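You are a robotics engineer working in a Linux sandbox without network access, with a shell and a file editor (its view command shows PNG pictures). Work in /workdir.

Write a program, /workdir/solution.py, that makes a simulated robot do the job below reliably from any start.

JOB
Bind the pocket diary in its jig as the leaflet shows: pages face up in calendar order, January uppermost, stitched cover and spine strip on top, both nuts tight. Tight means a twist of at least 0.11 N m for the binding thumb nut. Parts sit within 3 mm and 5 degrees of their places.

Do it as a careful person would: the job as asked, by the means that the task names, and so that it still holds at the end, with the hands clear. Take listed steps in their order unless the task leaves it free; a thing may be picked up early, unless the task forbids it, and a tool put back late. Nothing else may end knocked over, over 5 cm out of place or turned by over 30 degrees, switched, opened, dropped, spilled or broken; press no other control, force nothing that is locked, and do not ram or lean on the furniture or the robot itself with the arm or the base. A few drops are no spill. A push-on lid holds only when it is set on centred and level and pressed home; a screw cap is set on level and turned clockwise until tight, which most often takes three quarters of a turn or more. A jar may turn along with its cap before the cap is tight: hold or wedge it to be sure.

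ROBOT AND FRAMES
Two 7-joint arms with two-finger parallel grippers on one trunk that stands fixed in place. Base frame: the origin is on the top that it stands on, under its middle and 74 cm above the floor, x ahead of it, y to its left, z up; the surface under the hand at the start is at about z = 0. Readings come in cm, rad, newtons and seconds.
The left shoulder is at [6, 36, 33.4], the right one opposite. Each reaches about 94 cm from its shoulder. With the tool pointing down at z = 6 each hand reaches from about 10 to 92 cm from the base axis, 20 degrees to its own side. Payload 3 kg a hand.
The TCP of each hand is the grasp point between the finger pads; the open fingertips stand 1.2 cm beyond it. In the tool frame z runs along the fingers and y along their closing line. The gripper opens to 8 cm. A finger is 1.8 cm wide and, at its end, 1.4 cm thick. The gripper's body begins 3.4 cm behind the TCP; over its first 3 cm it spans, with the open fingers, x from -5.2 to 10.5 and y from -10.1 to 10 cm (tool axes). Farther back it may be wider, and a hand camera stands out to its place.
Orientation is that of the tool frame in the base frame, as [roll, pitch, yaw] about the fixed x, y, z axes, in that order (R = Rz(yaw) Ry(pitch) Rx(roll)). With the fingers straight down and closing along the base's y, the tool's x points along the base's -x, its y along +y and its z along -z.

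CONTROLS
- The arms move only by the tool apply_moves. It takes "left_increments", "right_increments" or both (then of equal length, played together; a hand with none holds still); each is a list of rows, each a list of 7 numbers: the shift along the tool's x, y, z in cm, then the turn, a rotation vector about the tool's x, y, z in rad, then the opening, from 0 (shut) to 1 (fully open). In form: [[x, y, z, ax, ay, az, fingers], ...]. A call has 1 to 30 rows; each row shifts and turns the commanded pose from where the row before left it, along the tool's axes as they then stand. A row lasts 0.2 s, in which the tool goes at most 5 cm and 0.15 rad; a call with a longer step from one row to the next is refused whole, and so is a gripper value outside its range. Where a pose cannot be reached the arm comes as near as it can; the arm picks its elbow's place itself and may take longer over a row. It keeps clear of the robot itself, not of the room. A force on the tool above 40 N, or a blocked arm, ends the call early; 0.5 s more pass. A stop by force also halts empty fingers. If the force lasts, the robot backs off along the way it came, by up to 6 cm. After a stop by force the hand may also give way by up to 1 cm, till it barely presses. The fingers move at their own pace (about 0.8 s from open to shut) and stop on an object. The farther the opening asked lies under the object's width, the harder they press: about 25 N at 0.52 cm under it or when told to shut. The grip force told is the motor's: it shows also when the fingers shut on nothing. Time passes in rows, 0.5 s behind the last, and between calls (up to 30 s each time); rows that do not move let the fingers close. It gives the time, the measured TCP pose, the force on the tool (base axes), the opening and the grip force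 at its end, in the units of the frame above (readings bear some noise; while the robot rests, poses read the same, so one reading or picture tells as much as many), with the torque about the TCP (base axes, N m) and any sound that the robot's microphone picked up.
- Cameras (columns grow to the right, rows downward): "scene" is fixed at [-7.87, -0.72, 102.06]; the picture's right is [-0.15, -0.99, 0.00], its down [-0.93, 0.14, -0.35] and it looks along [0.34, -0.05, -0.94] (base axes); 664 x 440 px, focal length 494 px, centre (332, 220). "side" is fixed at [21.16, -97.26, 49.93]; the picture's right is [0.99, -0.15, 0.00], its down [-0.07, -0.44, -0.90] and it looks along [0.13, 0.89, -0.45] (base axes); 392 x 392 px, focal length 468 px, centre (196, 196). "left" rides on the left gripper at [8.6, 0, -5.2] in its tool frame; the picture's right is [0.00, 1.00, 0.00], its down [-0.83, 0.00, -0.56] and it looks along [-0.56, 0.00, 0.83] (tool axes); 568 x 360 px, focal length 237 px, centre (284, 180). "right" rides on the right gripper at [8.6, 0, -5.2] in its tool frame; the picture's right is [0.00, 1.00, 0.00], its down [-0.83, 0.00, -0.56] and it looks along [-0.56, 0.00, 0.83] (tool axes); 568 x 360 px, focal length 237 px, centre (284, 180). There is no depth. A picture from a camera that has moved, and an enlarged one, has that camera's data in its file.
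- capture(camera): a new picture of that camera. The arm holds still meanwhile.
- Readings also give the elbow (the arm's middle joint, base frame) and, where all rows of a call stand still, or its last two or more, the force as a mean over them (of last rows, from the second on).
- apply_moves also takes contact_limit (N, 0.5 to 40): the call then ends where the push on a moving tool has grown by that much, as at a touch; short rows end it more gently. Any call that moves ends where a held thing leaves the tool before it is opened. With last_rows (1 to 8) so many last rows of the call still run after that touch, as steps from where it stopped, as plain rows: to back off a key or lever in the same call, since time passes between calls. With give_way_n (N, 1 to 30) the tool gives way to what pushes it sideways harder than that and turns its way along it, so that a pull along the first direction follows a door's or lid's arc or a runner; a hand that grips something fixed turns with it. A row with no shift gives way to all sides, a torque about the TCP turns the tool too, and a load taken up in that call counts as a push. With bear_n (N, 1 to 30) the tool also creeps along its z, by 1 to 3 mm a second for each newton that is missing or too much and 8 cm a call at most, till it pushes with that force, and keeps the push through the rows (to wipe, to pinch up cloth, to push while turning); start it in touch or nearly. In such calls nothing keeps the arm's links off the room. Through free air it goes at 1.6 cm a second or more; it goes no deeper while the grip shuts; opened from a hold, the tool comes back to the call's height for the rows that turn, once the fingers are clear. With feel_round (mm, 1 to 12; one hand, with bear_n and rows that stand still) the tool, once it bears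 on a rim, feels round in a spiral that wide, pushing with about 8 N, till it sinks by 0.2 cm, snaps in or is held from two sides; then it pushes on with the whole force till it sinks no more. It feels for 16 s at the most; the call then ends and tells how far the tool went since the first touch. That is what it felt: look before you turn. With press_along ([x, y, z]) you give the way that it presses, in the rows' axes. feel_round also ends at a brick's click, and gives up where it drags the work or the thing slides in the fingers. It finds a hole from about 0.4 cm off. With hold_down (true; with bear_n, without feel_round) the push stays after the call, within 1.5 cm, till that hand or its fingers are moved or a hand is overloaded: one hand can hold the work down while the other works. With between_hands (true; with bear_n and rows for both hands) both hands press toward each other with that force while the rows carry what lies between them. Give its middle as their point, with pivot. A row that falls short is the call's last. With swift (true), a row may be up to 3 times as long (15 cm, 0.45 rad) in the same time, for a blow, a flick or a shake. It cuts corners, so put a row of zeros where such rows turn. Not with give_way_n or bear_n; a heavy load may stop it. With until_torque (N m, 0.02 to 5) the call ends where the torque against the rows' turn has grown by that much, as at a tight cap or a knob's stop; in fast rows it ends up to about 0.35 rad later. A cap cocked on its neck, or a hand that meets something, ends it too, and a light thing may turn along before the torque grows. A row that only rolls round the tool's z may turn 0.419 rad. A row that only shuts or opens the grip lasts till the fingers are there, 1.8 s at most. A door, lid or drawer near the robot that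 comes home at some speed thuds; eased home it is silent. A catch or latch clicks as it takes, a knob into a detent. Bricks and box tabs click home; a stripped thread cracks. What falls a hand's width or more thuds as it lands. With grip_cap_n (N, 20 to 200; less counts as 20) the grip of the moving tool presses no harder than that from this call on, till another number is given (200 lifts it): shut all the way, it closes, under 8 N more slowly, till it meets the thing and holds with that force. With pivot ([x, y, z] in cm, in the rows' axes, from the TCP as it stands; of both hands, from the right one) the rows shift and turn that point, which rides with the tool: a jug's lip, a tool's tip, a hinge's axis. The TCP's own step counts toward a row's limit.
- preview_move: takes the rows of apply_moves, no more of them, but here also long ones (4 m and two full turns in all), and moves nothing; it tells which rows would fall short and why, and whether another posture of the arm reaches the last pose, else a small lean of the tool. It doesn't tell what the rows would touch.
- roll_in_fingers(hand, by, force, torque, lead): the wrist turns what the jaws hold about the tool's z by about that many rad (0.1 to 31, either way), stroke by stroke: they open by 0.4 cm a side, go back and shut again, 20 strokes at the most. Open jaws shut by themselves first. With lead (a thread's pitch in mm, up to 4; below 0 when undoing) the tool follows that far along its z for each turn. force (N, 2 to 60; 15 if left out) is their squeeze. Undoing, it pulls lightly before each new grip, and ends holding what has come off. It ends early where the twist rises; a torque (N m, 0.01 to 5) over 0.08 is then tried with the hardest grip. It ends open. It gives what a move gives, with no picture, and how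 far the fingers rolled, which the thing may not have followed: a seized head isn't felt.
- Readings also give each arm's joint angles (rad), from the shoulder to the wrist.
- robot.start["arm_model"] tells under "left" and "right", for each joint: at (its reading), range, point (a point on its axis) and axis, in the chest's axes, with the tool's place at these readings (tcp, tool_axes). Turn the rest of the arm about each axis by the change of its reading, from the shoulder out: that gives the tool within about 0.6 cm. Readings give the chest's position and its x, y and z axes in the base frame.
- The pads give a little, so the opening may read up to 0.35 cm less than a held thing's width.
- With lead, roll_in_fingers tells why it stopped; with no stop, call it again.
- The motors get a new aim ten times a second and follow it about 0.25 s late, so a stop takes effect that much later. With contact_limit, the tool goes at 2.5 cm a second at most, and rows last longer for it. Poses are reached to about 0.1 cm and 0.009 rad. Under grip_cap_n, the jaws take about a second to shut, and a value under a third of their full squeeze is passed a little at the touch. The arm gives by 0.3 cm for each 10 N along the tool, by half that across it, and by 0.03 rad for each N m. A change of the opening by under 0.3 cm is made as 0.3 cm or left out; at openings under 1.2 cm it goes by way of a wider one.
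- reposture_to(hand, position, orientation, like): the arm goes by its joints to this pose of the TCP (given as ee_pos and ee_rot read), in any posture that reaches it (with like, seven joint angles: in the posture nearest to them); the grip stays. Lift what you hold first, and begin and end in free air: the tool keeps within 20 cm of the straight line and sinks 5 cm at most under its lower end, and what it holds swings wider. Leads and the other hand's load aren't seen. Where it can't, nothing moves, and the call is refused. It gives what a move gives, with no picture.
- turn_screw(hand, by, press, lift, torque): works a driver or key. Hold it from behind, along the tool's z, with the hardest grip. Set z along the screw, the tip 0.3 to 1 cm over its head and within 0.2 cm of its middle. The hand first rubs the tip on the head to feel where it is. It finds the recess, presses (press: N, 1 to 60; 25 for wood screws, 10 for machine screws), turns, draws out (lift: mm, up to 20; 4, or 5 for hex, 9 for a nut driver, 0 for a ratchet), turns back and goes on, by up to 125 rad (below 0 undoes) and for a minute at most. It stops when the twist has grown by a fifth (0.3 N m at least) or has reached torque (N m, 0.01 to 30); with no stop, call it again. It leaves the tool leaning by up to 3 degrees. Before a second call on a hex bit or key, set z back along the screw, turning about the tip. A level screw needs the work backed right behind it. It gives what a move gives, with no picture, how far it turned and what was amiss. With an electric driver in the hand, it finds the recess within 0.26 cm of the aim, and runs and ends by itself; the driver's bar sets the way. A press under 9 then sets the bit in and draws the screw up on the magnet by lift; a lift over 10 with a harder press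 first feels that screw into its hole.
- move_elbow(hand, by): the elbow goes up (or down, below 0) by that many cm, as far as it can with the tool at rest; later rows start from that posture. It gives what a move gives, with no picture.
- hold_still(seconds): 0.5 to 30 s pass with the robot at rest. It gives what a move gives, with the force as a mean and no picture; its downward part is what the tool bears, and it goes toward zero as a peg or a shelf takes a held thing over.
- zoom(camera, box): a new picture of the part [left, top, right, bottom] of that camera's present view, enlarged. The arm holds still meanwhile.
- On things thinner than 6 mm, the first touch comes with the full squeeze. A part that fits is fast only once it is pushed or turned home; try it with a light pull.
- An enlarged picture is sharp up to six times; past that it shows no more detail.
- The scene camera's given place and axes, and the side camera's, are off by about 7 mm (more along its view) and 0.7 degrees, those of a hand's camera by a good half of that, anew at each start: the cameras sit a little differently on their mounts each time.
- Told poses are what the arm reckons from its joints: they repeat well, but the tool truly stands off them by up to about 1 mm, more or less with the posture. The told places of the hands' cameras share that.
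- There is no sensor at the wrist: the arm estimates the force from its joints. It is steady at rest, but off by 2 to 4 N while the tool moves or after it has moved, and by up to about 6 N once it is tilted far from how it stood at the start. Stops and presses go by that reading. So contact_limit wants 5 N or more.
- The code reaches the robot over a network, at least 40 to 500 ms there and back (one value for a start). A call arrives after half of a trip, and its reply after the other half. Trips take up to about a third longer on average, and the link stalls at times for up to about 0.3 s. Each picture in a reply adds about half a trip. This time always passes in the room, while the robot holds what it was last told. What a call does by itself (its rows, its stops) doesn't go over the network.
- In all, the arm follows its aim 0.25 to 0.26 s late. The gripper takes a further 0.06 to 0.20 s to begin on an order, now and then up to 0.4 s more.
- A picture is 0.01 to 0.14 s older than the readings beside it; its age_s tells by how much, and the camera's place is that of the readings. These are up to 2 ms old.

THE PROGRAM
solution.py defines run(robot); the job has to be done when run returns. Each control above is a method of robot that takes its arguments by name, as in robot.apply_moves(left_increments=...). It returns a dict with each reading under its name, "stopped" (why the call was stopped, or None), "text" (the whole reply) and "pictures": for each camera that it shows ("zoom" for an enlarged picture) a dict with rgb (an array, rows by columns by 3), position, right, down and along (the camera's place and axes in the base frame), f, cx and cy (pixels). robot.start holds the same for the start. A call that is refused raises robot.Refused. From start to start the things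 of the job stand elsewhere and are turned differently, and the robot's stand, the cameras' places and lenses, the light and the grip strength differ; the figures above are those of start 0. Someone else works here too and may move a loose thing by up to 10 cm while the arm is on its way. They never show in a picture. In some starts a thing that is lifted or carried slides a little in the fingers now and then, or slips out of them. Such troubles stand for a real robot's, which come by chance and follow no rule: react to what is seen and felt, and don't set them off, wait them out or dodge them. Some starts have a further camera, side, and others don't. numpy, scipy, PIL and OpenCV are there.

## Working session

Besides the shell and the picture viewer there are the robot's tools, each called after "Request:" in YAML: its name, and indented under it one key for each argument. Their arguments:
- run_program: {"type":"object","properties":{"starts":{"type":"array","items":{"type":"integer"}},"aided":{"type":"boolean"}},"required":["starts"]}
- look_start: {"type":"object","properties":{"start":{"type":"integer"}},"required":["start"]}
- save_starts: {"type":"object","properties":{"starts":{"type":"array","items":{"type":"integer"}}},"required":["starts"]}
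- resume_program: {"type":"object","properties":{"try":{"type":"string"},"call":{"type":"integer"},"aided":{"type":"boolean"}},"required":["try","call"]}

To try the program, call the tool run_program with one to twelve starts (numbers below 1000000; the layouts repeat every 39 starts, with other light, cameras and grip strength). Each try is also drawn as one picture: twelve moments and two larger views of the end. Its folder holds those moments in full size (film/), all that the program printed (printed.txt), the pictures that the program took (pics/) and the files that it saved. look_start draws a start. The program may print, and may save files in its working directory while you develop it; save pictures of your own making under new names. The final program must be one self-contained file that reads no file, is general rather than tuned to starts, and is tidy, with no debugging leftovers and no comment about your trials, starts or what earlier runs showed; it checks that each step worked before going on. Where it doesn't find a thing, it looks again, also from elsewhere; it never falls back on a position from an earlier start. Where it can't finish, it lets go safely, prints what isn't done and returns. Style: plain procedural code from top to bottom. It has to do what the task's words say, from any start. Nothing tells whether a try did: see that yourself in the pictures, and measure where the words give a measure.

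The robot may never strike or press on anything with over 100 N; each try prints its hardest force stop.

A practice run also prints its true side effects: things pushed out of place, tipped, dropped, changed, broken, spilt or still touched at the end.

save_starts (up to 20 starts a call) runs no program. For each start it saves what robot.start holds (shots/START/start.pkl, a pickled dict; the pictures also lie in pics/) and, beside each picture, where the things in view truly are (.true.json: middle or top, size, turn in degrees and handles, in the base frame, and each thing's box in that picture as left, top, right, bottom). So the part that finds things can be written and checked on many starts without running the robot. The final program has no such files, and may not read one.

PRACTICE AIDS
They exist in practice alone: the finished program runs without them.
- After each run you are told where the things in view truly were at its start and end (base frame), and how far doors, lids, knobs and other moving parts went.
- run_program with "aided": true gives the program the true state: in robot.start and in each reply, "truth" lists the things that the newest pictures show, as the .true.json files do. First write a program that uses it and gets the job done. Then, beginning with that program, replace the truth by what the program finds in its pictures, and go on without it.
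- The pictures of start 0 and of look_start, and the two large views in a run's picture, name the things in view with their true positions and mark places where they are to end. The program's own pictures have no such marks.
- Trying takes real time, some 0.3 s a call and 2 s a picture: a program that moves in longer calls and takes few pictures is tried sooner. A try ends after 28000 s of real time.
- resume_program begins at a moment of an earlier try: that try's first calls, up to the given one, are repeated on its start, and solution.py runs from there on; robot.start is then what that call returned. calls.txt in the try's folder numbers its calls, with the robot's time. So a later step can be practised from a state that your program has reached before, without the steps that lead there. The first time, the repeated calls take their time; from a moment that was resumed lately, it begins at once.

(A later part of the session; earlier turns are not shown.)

View /workdir/view/a.png

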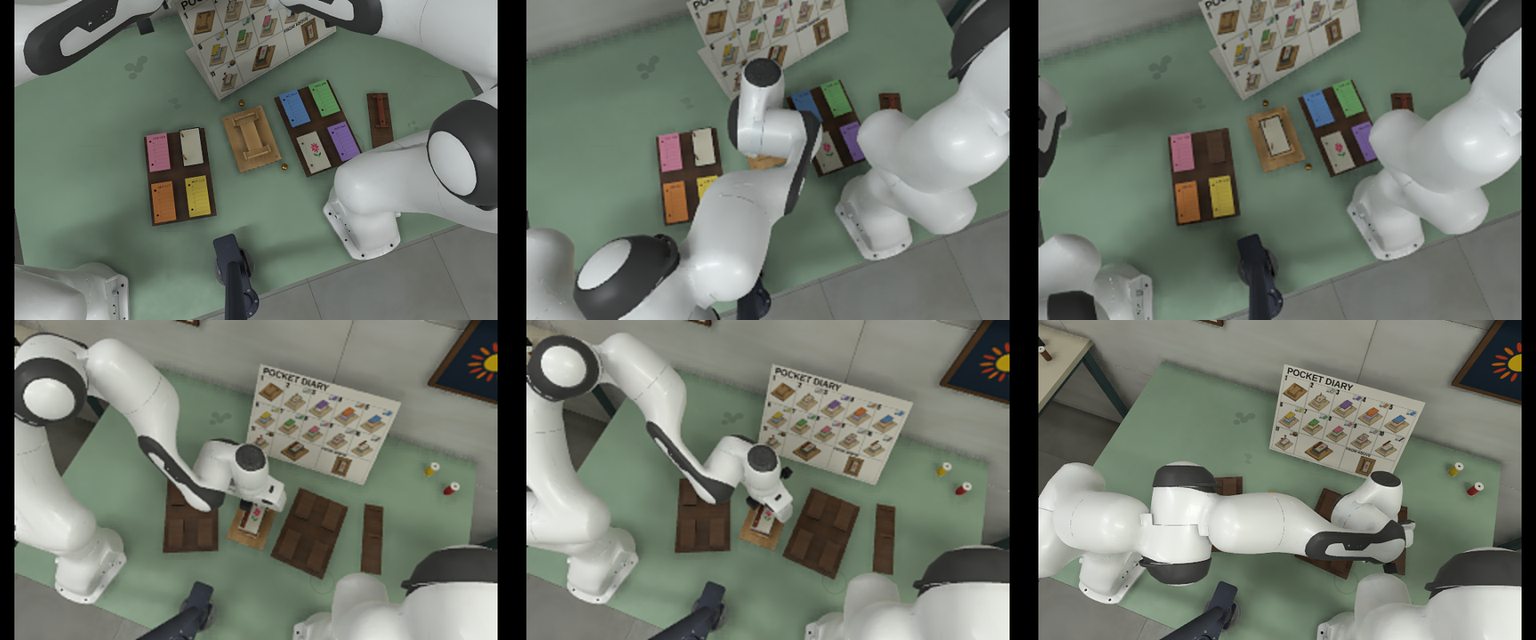

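```bash
cd /workdir; grep "mount\|calib" runs/020_start*/printed.txt | cut -c14-150; sed -n '24,72p' runs/020_start3/printed.txt | grep -v "spot\|pick\|close_on" | cut -c1-125 | sed 's/  */ /g'
```

```text
t1/printed.txt:33s c20   calib share 0.86 5
t1/printed.txt:33s c20   mount [ 0.3  -0.26  0.53] [0.09 0.35 0.12] [31.65 -15.04 0.00 y0.1 l0.0] [-0.33 -0.04  4.79]
t1/printed.txt:62s c38   calib share 0.87 5
t1/printed.txt:62s c38   mount [0.14 0.06 0.36] [-0.17 -0.13 -0.01] [31.55 -14.99 0.00 y-0.2 l0.0] [-0.33 -0.04  4.62]
t2/printed.txt:36s c20   calib share 0.85 5
t2/printed.txt:36s c20   mount [ 0.45 -0.42  0.69] [-0.34  0.1   0.02] [31.47 -5.04 0.00 y-0.3 l0.0] [-0.32  0.03  4.73]
t2/printed.txt:71s c38   calib share 0.88 5
t2/printed.txt:71s c38   mount [ 0.51 -0.3  -0.6 ] [-0.03  0.37  0.1 ] [31.55 -5.03 0.00 y0.1 l0.0] [-0.38  0.07  4.12]
t3/printed.txt:38s c21   calib share 0.87 5
t3/printed.txt:38s c21   mount [-0.16  0.31  0.11] [-0.13 -0.13 -0.06] [31.60 14.94 -0.00 y-0.1 l0.0] [-0.29  0.11  4.69]
t3/printed.txt:66s c38   calib share 0.88 5
t3/printed.txt:66s c38   mount [ 0.27 -0.37 -0.53] [ 0.07 -0.33 -0.19] [31.57 14.86 0.00 y-0.5 l0.0] [-0.31 -0.    4.81]
84s c48 thread back cover [-0.02 0.05 0.77 y-0.4 l0.2]
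87s c50 refine (v15) back c ([31.73 14.80 9.14 y-0.6 l0.8],0.81) d [ 0.09 0.01 -0.05] T[31.7, 14.9] z9.1 y0 l0
87s c50 refine (v15) jig ([31.58 14.87 0.00 y-0.5 l0.0],0.98) d [ 0.01 0.01 -0. ] 
90s c52 refine (v16) back c ([31.60 14.88 4.74 y-0.5 l0.0],0.93) d [-0. -0.01 -0.02] T[31.6, 15.0] z4.7 y0 l1
90s c52 refine (v16) jig ([31.59 14.86 0.00 y-0.5 l0.0],0.91) d [ 0.01 -0.01 -0. ] 
92s c54 refine (v17) back c ([31.55 14.89 4.20 y-0.5 l0.1],0.89) d [-0.05 0.04 0.03] T[31.6, 15.0] z4.1 y0 l1
92s c54 refine (v17) jig ([31.52 14.88 0.00 y-0.5 l0.0],0.81) d [-0.08 0.01 0. ] 
93s c56 refine (v18) back c ([31.58 14.88 3.91 y-0.5 l0.1],0.91) d [ 0.02 -0.02 -0. ] T[31.6, 15.0] z3.8 y0 l1
93s c56 refine (v18) jig ([31.52 14.88 0.00 y-0.5 l0.0],0.86) d [0.01 0. 0. ] 
93s c57 ! apply_moves stopped in row 6 (left hand): touch; the commanded [31.49, 14.81, 3.7] F [1.0, 0.6, -2.1] w 5.72
96s c58 refine (v19) back c ([31.54 14.85 2.89 y-0.5 l0.5],0.89) d [-0.01 -0.03 0. ] T[31.6, 14.9] z2.9 y0 l1
97s c59 fingers 7.0 -> 7.04 [31.48 14.81 3.69 y-0.6 l0.8]
99s c60 = thread True
99s c61 refine (v20) back c ([31.57 14.81 2.53 y-0.5 l0.5],0.90) d [ 0.05 -0.07 -0.07] T[31.6, 15.0] z2.6 y0 l0
99s c61 = is_seated True
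99s c61 = stack None
99s c61 stack purple page block
99s c62 grip left [0. 0.] 0 previews 12
104s c64 refine (v21) purple ([20.74 -9.07 2.10 y3.1 l0.3],0.99) d [-0.26 -0.07 0.1 ] T[20.9, -8.9] z2.0 y4 l0
104s c64 refine (v21) purple ([20.78 -9.07 2.00 y3.1 l0.0],1.00) d [0.04 0. 0. ] T[20.9, -8.9] z2.0 y4 l0
108s c66 refine (v21,v22) purple ([20.74 -9.05 2.06 y3.1 l0.2],0.99) d [-0.03 0.02 0.06] T[20.9, -8.9] z2.0 y4 l0
108s c66 refine (v21,v22) purple ([20.76 -9.06 2.00 y3.1 l0.0],1.00) d [ 0.02 -0.01 0. ] T[20.9, -8.9] z2.0 y4 l0
113s c68 fingers 0 -> 5.4 [20.68 -9.09 2.73 y2.8 l0.5]
113s c69 refine (v23) purple ([20.80 -9.07 2.00 y3.3 l0.0],0.75) d [ 0.04 -0.01 0. ] T[20.9, -8.9] z2.0 y4 l0
116s c71 thread purple page block [-0.12 0.02 0.73 y-0.5 l0.5]
119s c73 refine (v24) purple ([31.56 14.78 9.29 y-0.9 l0.4],0.99) d [-0.04 0.04 0.02] T[31.6, 14.9] z9.3 y0 l0
119s c73 refine (v24) jig ([31.58 14.84 0.00 y-0.5 l0.0],0.99) d [ 0.06 -0.04 -0. ] 
120s c75 refine (v25) purple ([31.67 14.82 8.03 y-0.5 l0.4],1.00) d [0. 0.01 0.02] T[31.7, 14.9] z8.0 y0 l0
120s c75 refine (v25) jig ([31.60 14.81 0.00 y-0.5 l0.0],0.99) d [ 0.02 -0.03 0. ] 
122s c77 refine (v26) purple ([31.65 14.72 7.45 y-0.5 l0.3],1.00) d [ 0. 0.02 -0.03] T[31.6, 14.8] z7.4 y0 l1
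122s c77 refine (v26) jig ([31.64 14.84 0.00 y-0.5 l0.0],0.97) d [0.04 0.03 0. ] 
124s c79 refine (v27) purple ([31.64 14.74 7.17 y-0.4 l0.3],0.99) d [-0.02 -0. 0.03] T[31.6, 14.8] z7.1 y0 l0
124s c79 refine (v27) jig ([31.60 14.83 0.00 y-0.5 l0.0],0.99) d [-0.04 -0.01 0. ] 
124s c80 ! apply_moves stopped in row 4 (left hand): touch; the commanded [31.58, 14.73, 7.36] F [0.1, -0.3, 0.1] w 5.
126s c81 refine (v28) purple ([31.67 14.78 6.69 y-0.4 l0.1],0.90) d [ 0.03 -0.03 0.02] T[31.7, 14.9] z6.6 y0 l1
128s c83 refine (v29) purple ([31.62 14.72 8.69 y-0.4 l0.1],0.99) d [-0.01 0.02 0. ] T[31.6, 14.8] z8.6 y0 l1
128s c83 refine (v29) jig ([31.68 14.80 0.00 y-0.6 l0.0],0.99) d [ 0.07 -0.02 0. ] 
129s c85 refine (v30) purple ([31.78 14.71 8.06 y-0.5 l0.1],1.00) d [-0.01 -0.03 -0.01] T[31.8, 14.8] z8.0 y0 l1
129s c85 refine (v30) jig ([31.59 14.80 0.00 y-0.7 l0.0],0.99) d [-0.09 -0.01 0. ] 
131s c87 refine (v31) purple ([31.57 14.74 7.46 y-1.0 l0.3],1.00) d [-0.03 0.02 -0.04] T[31.6, 14.8] z7.4 y0 l0
131s c87 refine (v31) jig ([31.60 14.82 0.00 y-0.6 l0.0],0.94) d [0.01 0.03 0. ] 
132s c89 refine (v32) purple ([31.69 14.75 7.12 y-0.5 l0.2],0.97) d [ 0.07 -0. 0.03] T[31.7, 14.8] z7.1 y0 l1
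132s c89 refine (v32) jig ([31.62 14.83 0.00 y-0.6 l0.0],0.97) d [0.03 0. 0. ] 
132s c90 ! apply_moves stopped in row 4 (left hand): touch; the commanded [31.63, 14.71, 7.32] F [-0.1, -0.5, 1.0] w 5
```

```bash
cd /workdir && cat mk.sh && cat src/debug.py && sed -n 1,330p src/sol.py
```

```text
#!/bin/sh
cat src/sol.py src/debug.py $1 > solution.py; python3 -c "import ast;ast.parse(open('solution.py').read())"


# ================= debugging wrapper (development only)
import time as _time, pickle as _pickle, traceback as _tb, inspect as _inspect
from PIL import Image as _Image
np.set_printoptions(precision=2, suppress=True, linewidth=200)
_D = dict(n=0, truth=[], t0=_time.time(), depth=0)
def _p(*a):
    print(f"{state['reading']['clock']:.0f}s c{_D.get('calls',0)}", ' ' * _D['depth'], *a, flush=True)
def _s(v):
    if isinstance(v, np.ndarray) and v.shape == (4, 4):
        w = v @ DOWN if v[2, 2] < 0 else v
        return f"[{v[0,3]:.2f} {v[1,3]:.2f} {v[2,3]:.2f} y{np.degrees(heading(w)):.1f} l{np.degrees(lean(v)):.1f}]"
    if isinstance(v, dict): return f"v{v.get('n')}"
    if isinstance(v, (tuple, list)): return '(' + ','.join(_s(x) for x in v) + ')'
    if isinstance(v, (float, np.floating)): return f'{v:.2f}'
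    return str(v)
def _truth(name, pose):
    key = {'spine strip': 'spine strip', 'nut': 'thumb nut', 'front cover': 'front cover'}.get(name, name)
    T = [t for t in _D['truth'] if key in t['name']]
    if not T or pose is None: return ''
    t = min(T, key=lambda t: norm(np.array(t['centre'][:2]) - pose[:2, 3]))
    return f"T{t['centre'][:2]} z{t['foot_top_z'][0]} y{t['yaw']+90:.0f} l{t['tilt']}"
class _Robot:
    def __init__(self, r): self.r = r; self.start = r.start; self.Refused = r.Refused
    def __getattr__(self, k):
        def f(**a):
            _D['calls'] = _D.get('calls', 0) + 1
            t = _time.time()
            out = getattr(self.r, k)(**a)
            _D[k] = _D.get(k, 0) + 1; _D['t_'+k] = _D.get('t_'+k, 0.) + _time.time() - t
            if out.get('truth') is not None and k in ('capture', 'zoom'): _D['truth'] = out['truth']
            extra = [l for l in out['text'].split('\n') if l and not l.startswith(('stopped', 'left_', 'right_', 'chest', 'clock')) and 'joints allow' not in l]
            if k in ('apply_moves', 'roll_in_fingers', 'reposture_to') and (out['stopped'] or extra):
                h = state['hand']; _p('   !', k, str(out['stopped'] or '').replace('the force on the tool changed by as much as was asked','touch')[:50], ' | '.join(extra)[:200], out[h + '_ee_pos'], 'F', out[h + '_force'], 'w', out[h + '_width'])
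            if k == 'preview_move' and 'every row is in reach' not in out['text'] and VERBOSE > 1: _p('   preview', out['text'][:200].replace('\n', ' '))
            return out
        return f
VERBOSE = 2
def _wrap(name, before=False):
    f = globals()[name]
    def g(*a, **k):
        if before: _p(name, *[_s(x) for x in a])
        _D['depth'] += before
        try: out = f(*a, **k)
        finally: _D['depth'] -= before
        tr = ''
        if name in ('refine', 'spot', 'locate'): tr = _truth(a[1], out[0] if name == 'refine' else out)
        if name == 'refine': _p(' refine', _s(a[0]), a[1][:6], _s(out), 'd', (inv(a[2]) @ out[0])[:3, 3], tr)
        elif name == 'spot': _p(' spot', _s(a[0]), a[1][:6], _s(out), tr)
        elif name == 'choose_grip': _p(' grip', out[0][0], np.degrees(out[0][1:3]), out[0][3], 'previews', _D.get('preview_move'))
        elif name == 'fingers': _p(' fingers', a[0], '->', width(), _s(tool()))
        elif name == 'calibrate': _p(' mount', state['mount'][a[0]][:3, 3], np.degrees(Rotation.from_matrix(state['mount'][a[0]][:3, :3]).as_rotvec()), _s(state['jig']), state['mat'][a[0]])
        elif name == 'fit':
            if len(a[3]) == 9: _p(' calib share', _s(out[1]), len(a[0]))
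        else: _p('=', name, _s(out))
        return out
    globals()[name] = g
for _n in ('refine', 'spot', 'choose_grip', 'fingers', 'calibrate', 'fit', 'is_seated', 'close_on', 'roll'):
    _wrap(_n)
for _n in ('stack', 'pick', 'thread', 'set_down', 'fasten', 'start_nut', 'screw_down', 'tighten', 'survey'):
    _wrap(_n, True)
_look = look
def look(*a, **k):
    v = _look(*a, **k); _D['n'] += 1; v['n'] = _D['n']
    d = {k: (x.astype(np.uint8) if k in ('rgb', 'clear') else x) for k, x in v.items()}
    d['jpg'] = cv2.imencode('.jpg', d.pop('rgb'), [1, 97, cv2.IMWRITE_JPEG_SAMPLING_FACTOR, cv2.IMWRITE_JPEG_SAMPLING_FACTOR_444])[1]; d['clear'] = cv2.imencode('.png', d['clear'])[1]
    d['truth'] = _D['truth']; _D.setdefault('views', {})[v['n']] = d
    return v
_run = run
def run(robot):
    try:
        _run(_Robot(robot))
    except Exception:
        print(_tb.format_exc())
    _pickle.dump((_D.get('views'), {k: state.get(k) for k in ('mat', 'mount', 'jig', 'leaflet', 'seat')}), open('x_views.pkl', 'wb'))
    print('real', round(_time.time() - _D['t0']), {k: round(v) for k, v in _D.items() if isinstance(v, (int, float))}, 'cpu', round(_time.process_time()))
"""Bind the pocket diary: stack covers, page blocks and spine strip on the posts in the jig, then tighten both nuts.

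Lengths are in cm, angles in rad, poses are 4 x 4 matrices. A thing's own frame has its origin under its middle,
x along its length and the holes or posts toward +y.
"""
import cv2
import numpy as np
from numpy.linalg import inv, norm
from scipy.ndimage import uniform_filter1d
from scipy.spatial.transform import Rotation

ORDER = ['back cover', 'purple page block', 'orange page block', 'blue page block', 'yellow page block',
         'green page block', 'pink page block', 'front cover', 'spine strip']
SIZES = {**dict.fromkeys(ORDER, (10.4, 5.5, .4)), 'back cover': (10.8, 5.8, .3), 'front cover': (10.8, 5.8, .3),
         'spine strip': (10, 1.5, .4), 'nut': (1.74, 1.74, 1.25), 'jig': (16.94, 11.94, .88), 'leaflet': (4, 42, 0)}
LIES_AT = {**dict.fromkeys(ORDER, 2), 'spine strip': 1.6, 'nut': 0}
# Colours relative to the table mat, as log(RB/GG), log(R/B) and log brightness, then their tolerances.
COLOURS = {
    'mat': (0, 0, -.2, .16, .16, 1.2),
    'jig': (.12, .68, -.1, .18, .22, .8),
    'screw': (.24, .02, .1, .2, .23, 1.2),
    'board': (.32, .48, -.7, .15, .3, 1),
    'leaflet': (.24, .08, .2, .12, .13, .7),
    'back cover': (.21, .17, .2, .15, .16, .7),
    'purple page block': (.94, -.22, -.15, .3, .25, 1),
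    'orange page block': (.16, 1.08, -.15, .2, .28, 1),
    'blue page block': (.25, -.65, -.1, .24, .28, 1),
    'yellow page block': (-.46, .98, -.05, .26, .29, 1),
    'green page block': (-.52, .06, -.1, .23, .22, 1),
    'pink page block': (.91, .27, 0, .25, .22, 1),
    'front cover': (.21, .15, .2, .15, .16, .7),
    'spine strip': (.55, .66, -.65, .14, .38, 1),
    'nut': (-.28, 1.12, -.4, .42, .55, 1.4)}
POSTS = np.array([[3.3, 1.9, 0], [-3.3, 1.9, 0]])
BED, WALL_TOP, POST_TIP, STACK_TOP = 2.6, 3.5, 6.8, 6.0
NUT_PITCH = .08
SIDE = {'left': 1, 'right': -1}
BASES = {'left': np.array([6, 36]), 'right': np.array([6, -36])}
DOWN = np.diag([-1., 1, -1, 1])
CELL = .25
GRID = np.stack(np.meshgrid(np.arange(-8, 72, CELL), np.arange(-80, 64, CELL), indexing='ij'), -1)

state = {}


class Trouble(Exception):
    """A step cannot be finished."""


# ---------------------------------------------------------------- geometry

def frame(position, rotation):
    pose = np.eye(4)
    pose[:3, :3], pose[:3, 3] = rotation, position
    return pose


def shift(x=0., y=0., z=0., rx=0., ry=0., rz=0.):
    return frame([x, y, z], Rotation.from_rotvec([rx, ry, rz]).as_matrix())


def carry(pose, points):
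    return np.asarray(points) @ pose[:3, :3].T + pose[:3, 3]


def heading(pose):
    return np.arctan2(pose[1, 0] - pose[0, 1], pose[0, 0] + pose[1, 1])


def lean(pose):
    return np.arccos(min(abs(pose[2, 2]), 1))


def level(pose, height):
    return shift(*pose[:2, 3], height, rz=heading(pose))


def apart(one, other):
    return norm(one[:3, 3] - other[:3, 3])


def block(length, width, high, low=0.):
    return np.array([[x * length / 2, y * width / 2, z] for x in (-1, 1) for y in (-1, 1) for z in (low, high)])


def lathe(profile, x=0., y=0.):
    turn = np.linspace(0, 2 * np.pi, 32, endpoint=False)
    return np.vstack([np.c_[x + r * np.cos(turn), y + r * np.sin(turn), np.full(32, z)] for r, z in profile])


def model_of(name):
    """The convex solids, each with its colour, whose outlines show a thing in a picture."""
    if name == 'jig':
        screws = [(lathe([(.35, 1), (.35, 1.1)], x, y), 'screw') for x in (-7.4, 7.4) for y in (-4.8, 4.8)]
        return [(block(*SIZES[name]), name)] + screws
    if name == 'nut':
        return [(lathe([(.8, 0), (.87, .08), (.87, .92), (.8, 1), (.6, 1.14), (.3, 1.23), (.01, 1.25)]), name)]
    if name == 'post':
        return [(lathe([(.25, STACK_TOP), (.25, POST_TIP - .25), (.18, POST_TIP - .07), (.01, POST_TIP)]), 'nut')]
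    if name == 'back cover':
        return [(block(10.3, 5.3, .3, .3), name)]
    return [(block(*SIZES[name]), name)]


# ---------------------------------------------------------------- pictures

def pixels(view, points):
    """Array indices (column, row) of points given in the camera's frame."""
    return points[..., :2] / np.maximum(points[..., 2:], .5) * view['f'] + view['centre']


def sample(image, at):
    return cv2.remap(image, at[..., 0].astype(np.float32), at[..., 1].astype(np.float32), cv2.INTER_LINEAR)


def chroma(rgb):
    return np.log(rgb + 4) @ np.float32([[1, 1, 1 / 3], [-2, 0, 1 / 3], [1, -1, 1 / 3]])


def mat_colour(rgb):
    """The commonest greenish colour of a picture."""
    tones = chroma(cv2.blur(rgb, (3, 3))).reshape(-1, 3)
    tones = tones[(tones[:, 2] > 3.6) & (tones[:, 0] < -.2)]
    counts, a, b = np.histogram2d(tones[:, 0], tones[:, 1], 60, [[-.7, -.1], [-.3, .35]])
    i, j = np.unravel_index(cv2.GaussianBlur(counts, (0, 0), 2).argmax(), counts.shape)
    return np.median(tones[np.hypot(tones[:, 0] - a[i], tones[:, 1] - b[j]) < .07], 0)


def likeness(view, rgb, colour):
    tone = np.array(COLOURS[colour])
    return 1 / (1 + (((chroma(rgb) - state['mat'][view['name']] - tone[:3]) / tone[3:]) ** 2).sum(-1) ** 2)


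def camera_of(view):
    return view['told'] @ state['mount'][view['name']]


def hide(view, solid, pose):
    """Leave the part of a picture that a solid covers out of all later searches."""
    corners = pixels(view, carry(inv(camera_of(view)) @ pose, solid))
    cv2.fillConvexPoly(view['clear'], cv2.convexHull(corners.astype(np.int32)), 0)


def look(name=None, zoom_on=None):
    """Take a picture, by default with the working hand, and if asked twice enlarged around a point."""
    name = name or state['hand']
    if zoom_on is None:
        picture = state['robot'].capture(camera=name)['pictures'][name]
    else:
        wide = state['wide view']
        half = (wide['centre'] + .5) / 2
        middle = pixels(wide, carry(inv(camera_of(wide)) @ wide['tool'] @ inv(tool()), zoom_on)).clip(half, 3 * half)
        box = np.r_[middle - half, middle + half].astype(int).tolist()
        picture = state['robot'].zoom(camera=name, box=box)['pictures']['zoom']
    axes = Rotation.from_matrix(np.transpose([picture['right'], picture['down'], picture['along']]))
    view = {'name': name, 'rgb': picture['rgb'].astype(np.float32), 'f': picture['f'],
            'centre': np.array([picture['cx'], picture['cy']]) - .5, 'told': frame(picture['position'], axes.as_matrix()),
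            'clear': np.zeros(picture['rgb'].shape[:2], np.float32)}
    view['clear'][3:-3, 3:-3] = 1
    if name in SIDE:
        view['tool'] = tool()
        pad = block(2, 1.6, 1.25, -1) + [0, .8, 0]
        shank = np.array([[x, y, z] for x in (-1.1, 1.1) for y, z in [(.7, -.8), (1.7, 1), (3.5, -3.4), (2, -3.4)]])
        for solid in (pad, shank):
            for side in (-1, 1):
                hide(view, (solid + [0, width() / 2 - .15, 0]) * [1, side, 1], view['tool'])
        if zoom_on is None:
            state['wide view'] = view
    return view


def from_above(view, height):
    """A picture laid onto the grid at this height, and where on the grid it shows anything."""
    at = pixels(view, carry(inv(camera_of(view)), np.dstack([GRID, np.full(GRID.shape[:2], height)])))
    return sample(view['rgb'], at), sample(view['clear'], at)


def spot(view, name, height, near=(0, -5), within=77):
    """The pose at which a thing's colour and size match a picture best, or None if they match nowhere."""
    rgb, seen = from_above(view, height + SIZES[name][2] / 2)
    match = likeness(view, rgb, name) * seen
    if name == 'back cover':
        flower = seen * (chroma(rgb)[..., 0] - state['mat'][view['name']][0] > .9)
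        match -= 5 * flower
    half = np.array(SIZES[name][:2]) / 2
    reach = int(norm(half + 1) / CELL)
    offsets = np.dstack(np.mgrid[-reach:reach + 1, -reach:reach + 1]) * CELL
    allowed = norm(GRID - near, axis=2) < within
    best, pose = .25, None
    for yaw in np.radians({'nut': [0], 'leaflet': range(-30, 31, 2)}.get(name, range(-90, 90, 6))):
        turned = offsets @ shift(rz=yaw)[:2, :2]
        outside = norm(offsets, axis=2) - half[0] if name == 'nut' else (abs(turned) - half).max(2)
        inner = outside < -.1
        ring = (outside > .4) & (outside < 1) & (name != 'leaflet' or turned[..., 0] < 0)
        scores = cv2.filter2D(match, -1, inner / inner.sum()) - 2 * cv2.filter2D(match.clip(0), -1, ring / ring.sum())
        cell = np.unravel_index((scores * allowed).argmax(), scores.shape)
        if scores[cell] * allowed[cell] > best:
            best, pose = scores[cell], shift(*GRID[cell], height, rz=yaw)
    return pose


def outline(view, solid, to_camera):
    """Points along the silhouette of a convex solid, with their pixels and outward normals."""
    corners = pixels(view, carry(to_camera, solid))
    hull = cv2.convexHull(corners.astype(np.float32), returnPoints=False)[:, 0]
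    hull = np.r_[hull, hull[0]]
    sides = np.diff(corners[hull], axis=0)
    lengths = norm(sides, axis=1) + 1e-9
    along = np.r_[0, np.cumsum(lengths)]
    steps = np.linspace(0, along[-1], int(np.clip(along[-1] / 5, 12, 200)), endpoint=False)
    points = np.stack([np.interp(steps, along, c) for c in solid[hull].T], 1)
    normals = (sides[:, ::-1] * [1, -1] / lengths[:, None])[np.searchsorted(along, steps, 'right') - 1]
    return points, pixels(view, carry(to_camera, points)), normals


def find_edges(view, solid, colour, to_camera, reach):
    """Search across a solid's expected outline for the step from its colour to another."""
    points, at, normals = outline(view, solid, to_camera)
    clear = sample(view['clear'], at[None])[0] > .99
    points, at, normals = points[clear], at[clear], normals[clear]
    if not clear.any():
        return points, at, normals, np.zeros(0)
    steps = np.arange(-reach - 5, reach + 5.1, .5)
    line = at[:, None] + steps[:, None] * normals[:, None]
    rgb = np.mean([sample(view['rgb'], line + k * normals[:, None, ::-1] * [1, -1]) for k in (-2, -1, 0, 1, 2)], 0)
    slope = norm(np.gradient(uniform_filter1d(rgb, 3, axis=1), axis=1), axis=2)
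    inside = likeness(view, uniform_filter1d(rgb, 4, axis=1), colour)
    drop = np.clip(np.roll(inside, 6, 1) - np.roll(inside, -6, 1), 0, 1)
    peak = (slope >= np.roll(slope, 1, 1)) & (slope >= np.roll(slope, -1, 1)) & (abs(steps) <= reach)
    score = drop * np.sqrt(slope) * peak * (sample(view['clear'], line) > .99)
    row, best = np.arange(len(at)), score.argmax(1)
    before, top, after = (slope[row, np.clip(best + k, 0, len(steps) - 1)] for k in (-1, 0, 1))
    offset = steps[best] + .25 * np.clip((after - before) / (2 * top - before - after + 1e-6), -1, 1)
    weight = (score[row, best] > 0) * np.clip(drop[row, best] / .4, 0, 1) ** 2
    return points, at + offset[:, None] * normals, normals, weight


def fit(views, name, place, slack, reaches):
    """Find the numbers x, each about as large as its slack, with which place(x, view) lays a thing's
    outlines on the pictures. Also gives the share of those outlines that the pictures confirm."""
    slack = np.maximum(slack, 1e-6)
    x = np.zeros(len(slack))
    for reach in reaches:
        found = [[find_edges(v, *solid, place(x, v), reach) for solid in model_of(name)] for v in views]
        edges = [[np.concatenate(column) for column in zip(*solids)] for solids in found]
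        weight = np.concatenate([e[3] for e in edges])

        def misfit(x):
            return np.concatenate([((pixels(v, carry(place(x, v), points)) - at) * normals).sum(1)
                                   for v, (points, at, normals, _) in zip(views, edges)])

        for scale in (1, .5, .3, .2, .2):
            miss = misfit(x)
            slopes = np.stack([misfit(x + d) - miss for d in np.diag(slack) * 1e-3], 1) * 1e3
            trust = weight / (1 + (miss / (scale * reach)) ** 2) ** 2 / (.2 * reach + .9) ** 2
            x = x - slack * np.linalg.solve(slopes.T * trust @ slopes + np.eye(len(x)), slopes.T @ (trust * miss) + x / slack)
    return x, np.sum(weight * (abs(misfit(x)) < 1.5)) / max(len(weight), 12)


def refine(views, name, pose, slack, reaches=(20, 10, 5, 3)):
    """A thing's pose fitted to pictures, with slack along and about its own axes, and the share confirmed."""
    x, share = fit(views, name, lambda x, view: inv(camera_of(view)) @ pose @ shift(*x), slack, reaches)
    return pose @ shift(*x), share


def locate(views, name, guess):
    """The pose of a thing that lies about at the guess, or None."""
    tilt = 0 if name == 'nut' else .1
    pose, share = refine(views, name, guess, (1, 1, 1 if len(views) > 1 or tilt else 0, tilt, tilt, .1))
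    for height in (LIES_AT[name], 0):
        if abs(pose[2, 3] - height) < .3 and lean(pose) < (.25 if name == 'spine strip' else .06):
            pose, share = refine(views, name, level(pose, height), (.3, .3, 0, 0, 0, .03), (5, 3))
    if share < .45:
        return None
    if name not in ('nut', 'spine strip'):
        holes = lathe([(.08, SIZES[name][2]), (.2, SIZES[name][2])])[None] + POSTS[:, None]
        bright = [sample(views[0]['rgb'], pixels(views[0], carry(inv(camera_of(views[0])) @ pose, holes * side))).mean()
                  for side in ([1, 1, 1], [1, -1, 1])]
        if bright[1] < .85 * bright[0]:
            pose = pose @ shift(rz=np.pi)
    return pose


# ---------------------------------------------------------------- moving

def call(control, **arguments):
    state['reading'] = getattr(state['robot'], control)(**arguments)
    return state['reading']


def tool(hand=None):
    hand = hand or state['hand']
    return frame(state['reading'][f'{hand}_ee_pos'], Rotation.from_euler('xyz', state['reading'][f'{hand}_ee_rot']).as_matrix())


def width():
    return state['reading'][f"{state['hand']}_width"]


def rows_through(poses, step, turn):
    rows = []
    for start, end in zip(poses, poses[1:]):
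        twist = Rotation.from_matrix(start[:3, :3].T @ end[:3, :3]).as_rotvec()
        count = int(max(apart(start, end) / step, norm(twist) / turn)) + 1
        for k in range(count):
            axes = start[:3, :3] @ Rotation.from_rotvec(twist * k / count).as_matrix()
            rows.append([*axes.T @ (end[:3, 3] - start[:3, 3]) / count, *twist / count, state['opening'] / 8])
    return np.array(rows).tolist()


def move(*poses, step=4., turn=.14, **options):
    """Take the working hand through these poses; tells whether it got there without being stopped."""
    rows = rows_through([tool(), *poses], step, turn)
    for first in range(0, len(rows), 30):
        reply = call('apply_moves', **{f"{state['hand']}_increments": rows[first:first + 30]}, **options)
        if reply['stopped'] or 'out of reach' in reply['text']:
            return False
    return True


def raise_by(height, **options):
    return move(shift(z=height) @ tool(), **options)


def fingers(opening):
    state['opening'] = opening
    call('apply_moves', **{f"{state['hand']}_increments": [[0, 0, 0, 0, 0, 0, opening / 8]]})


def stance(hand, pose):
```

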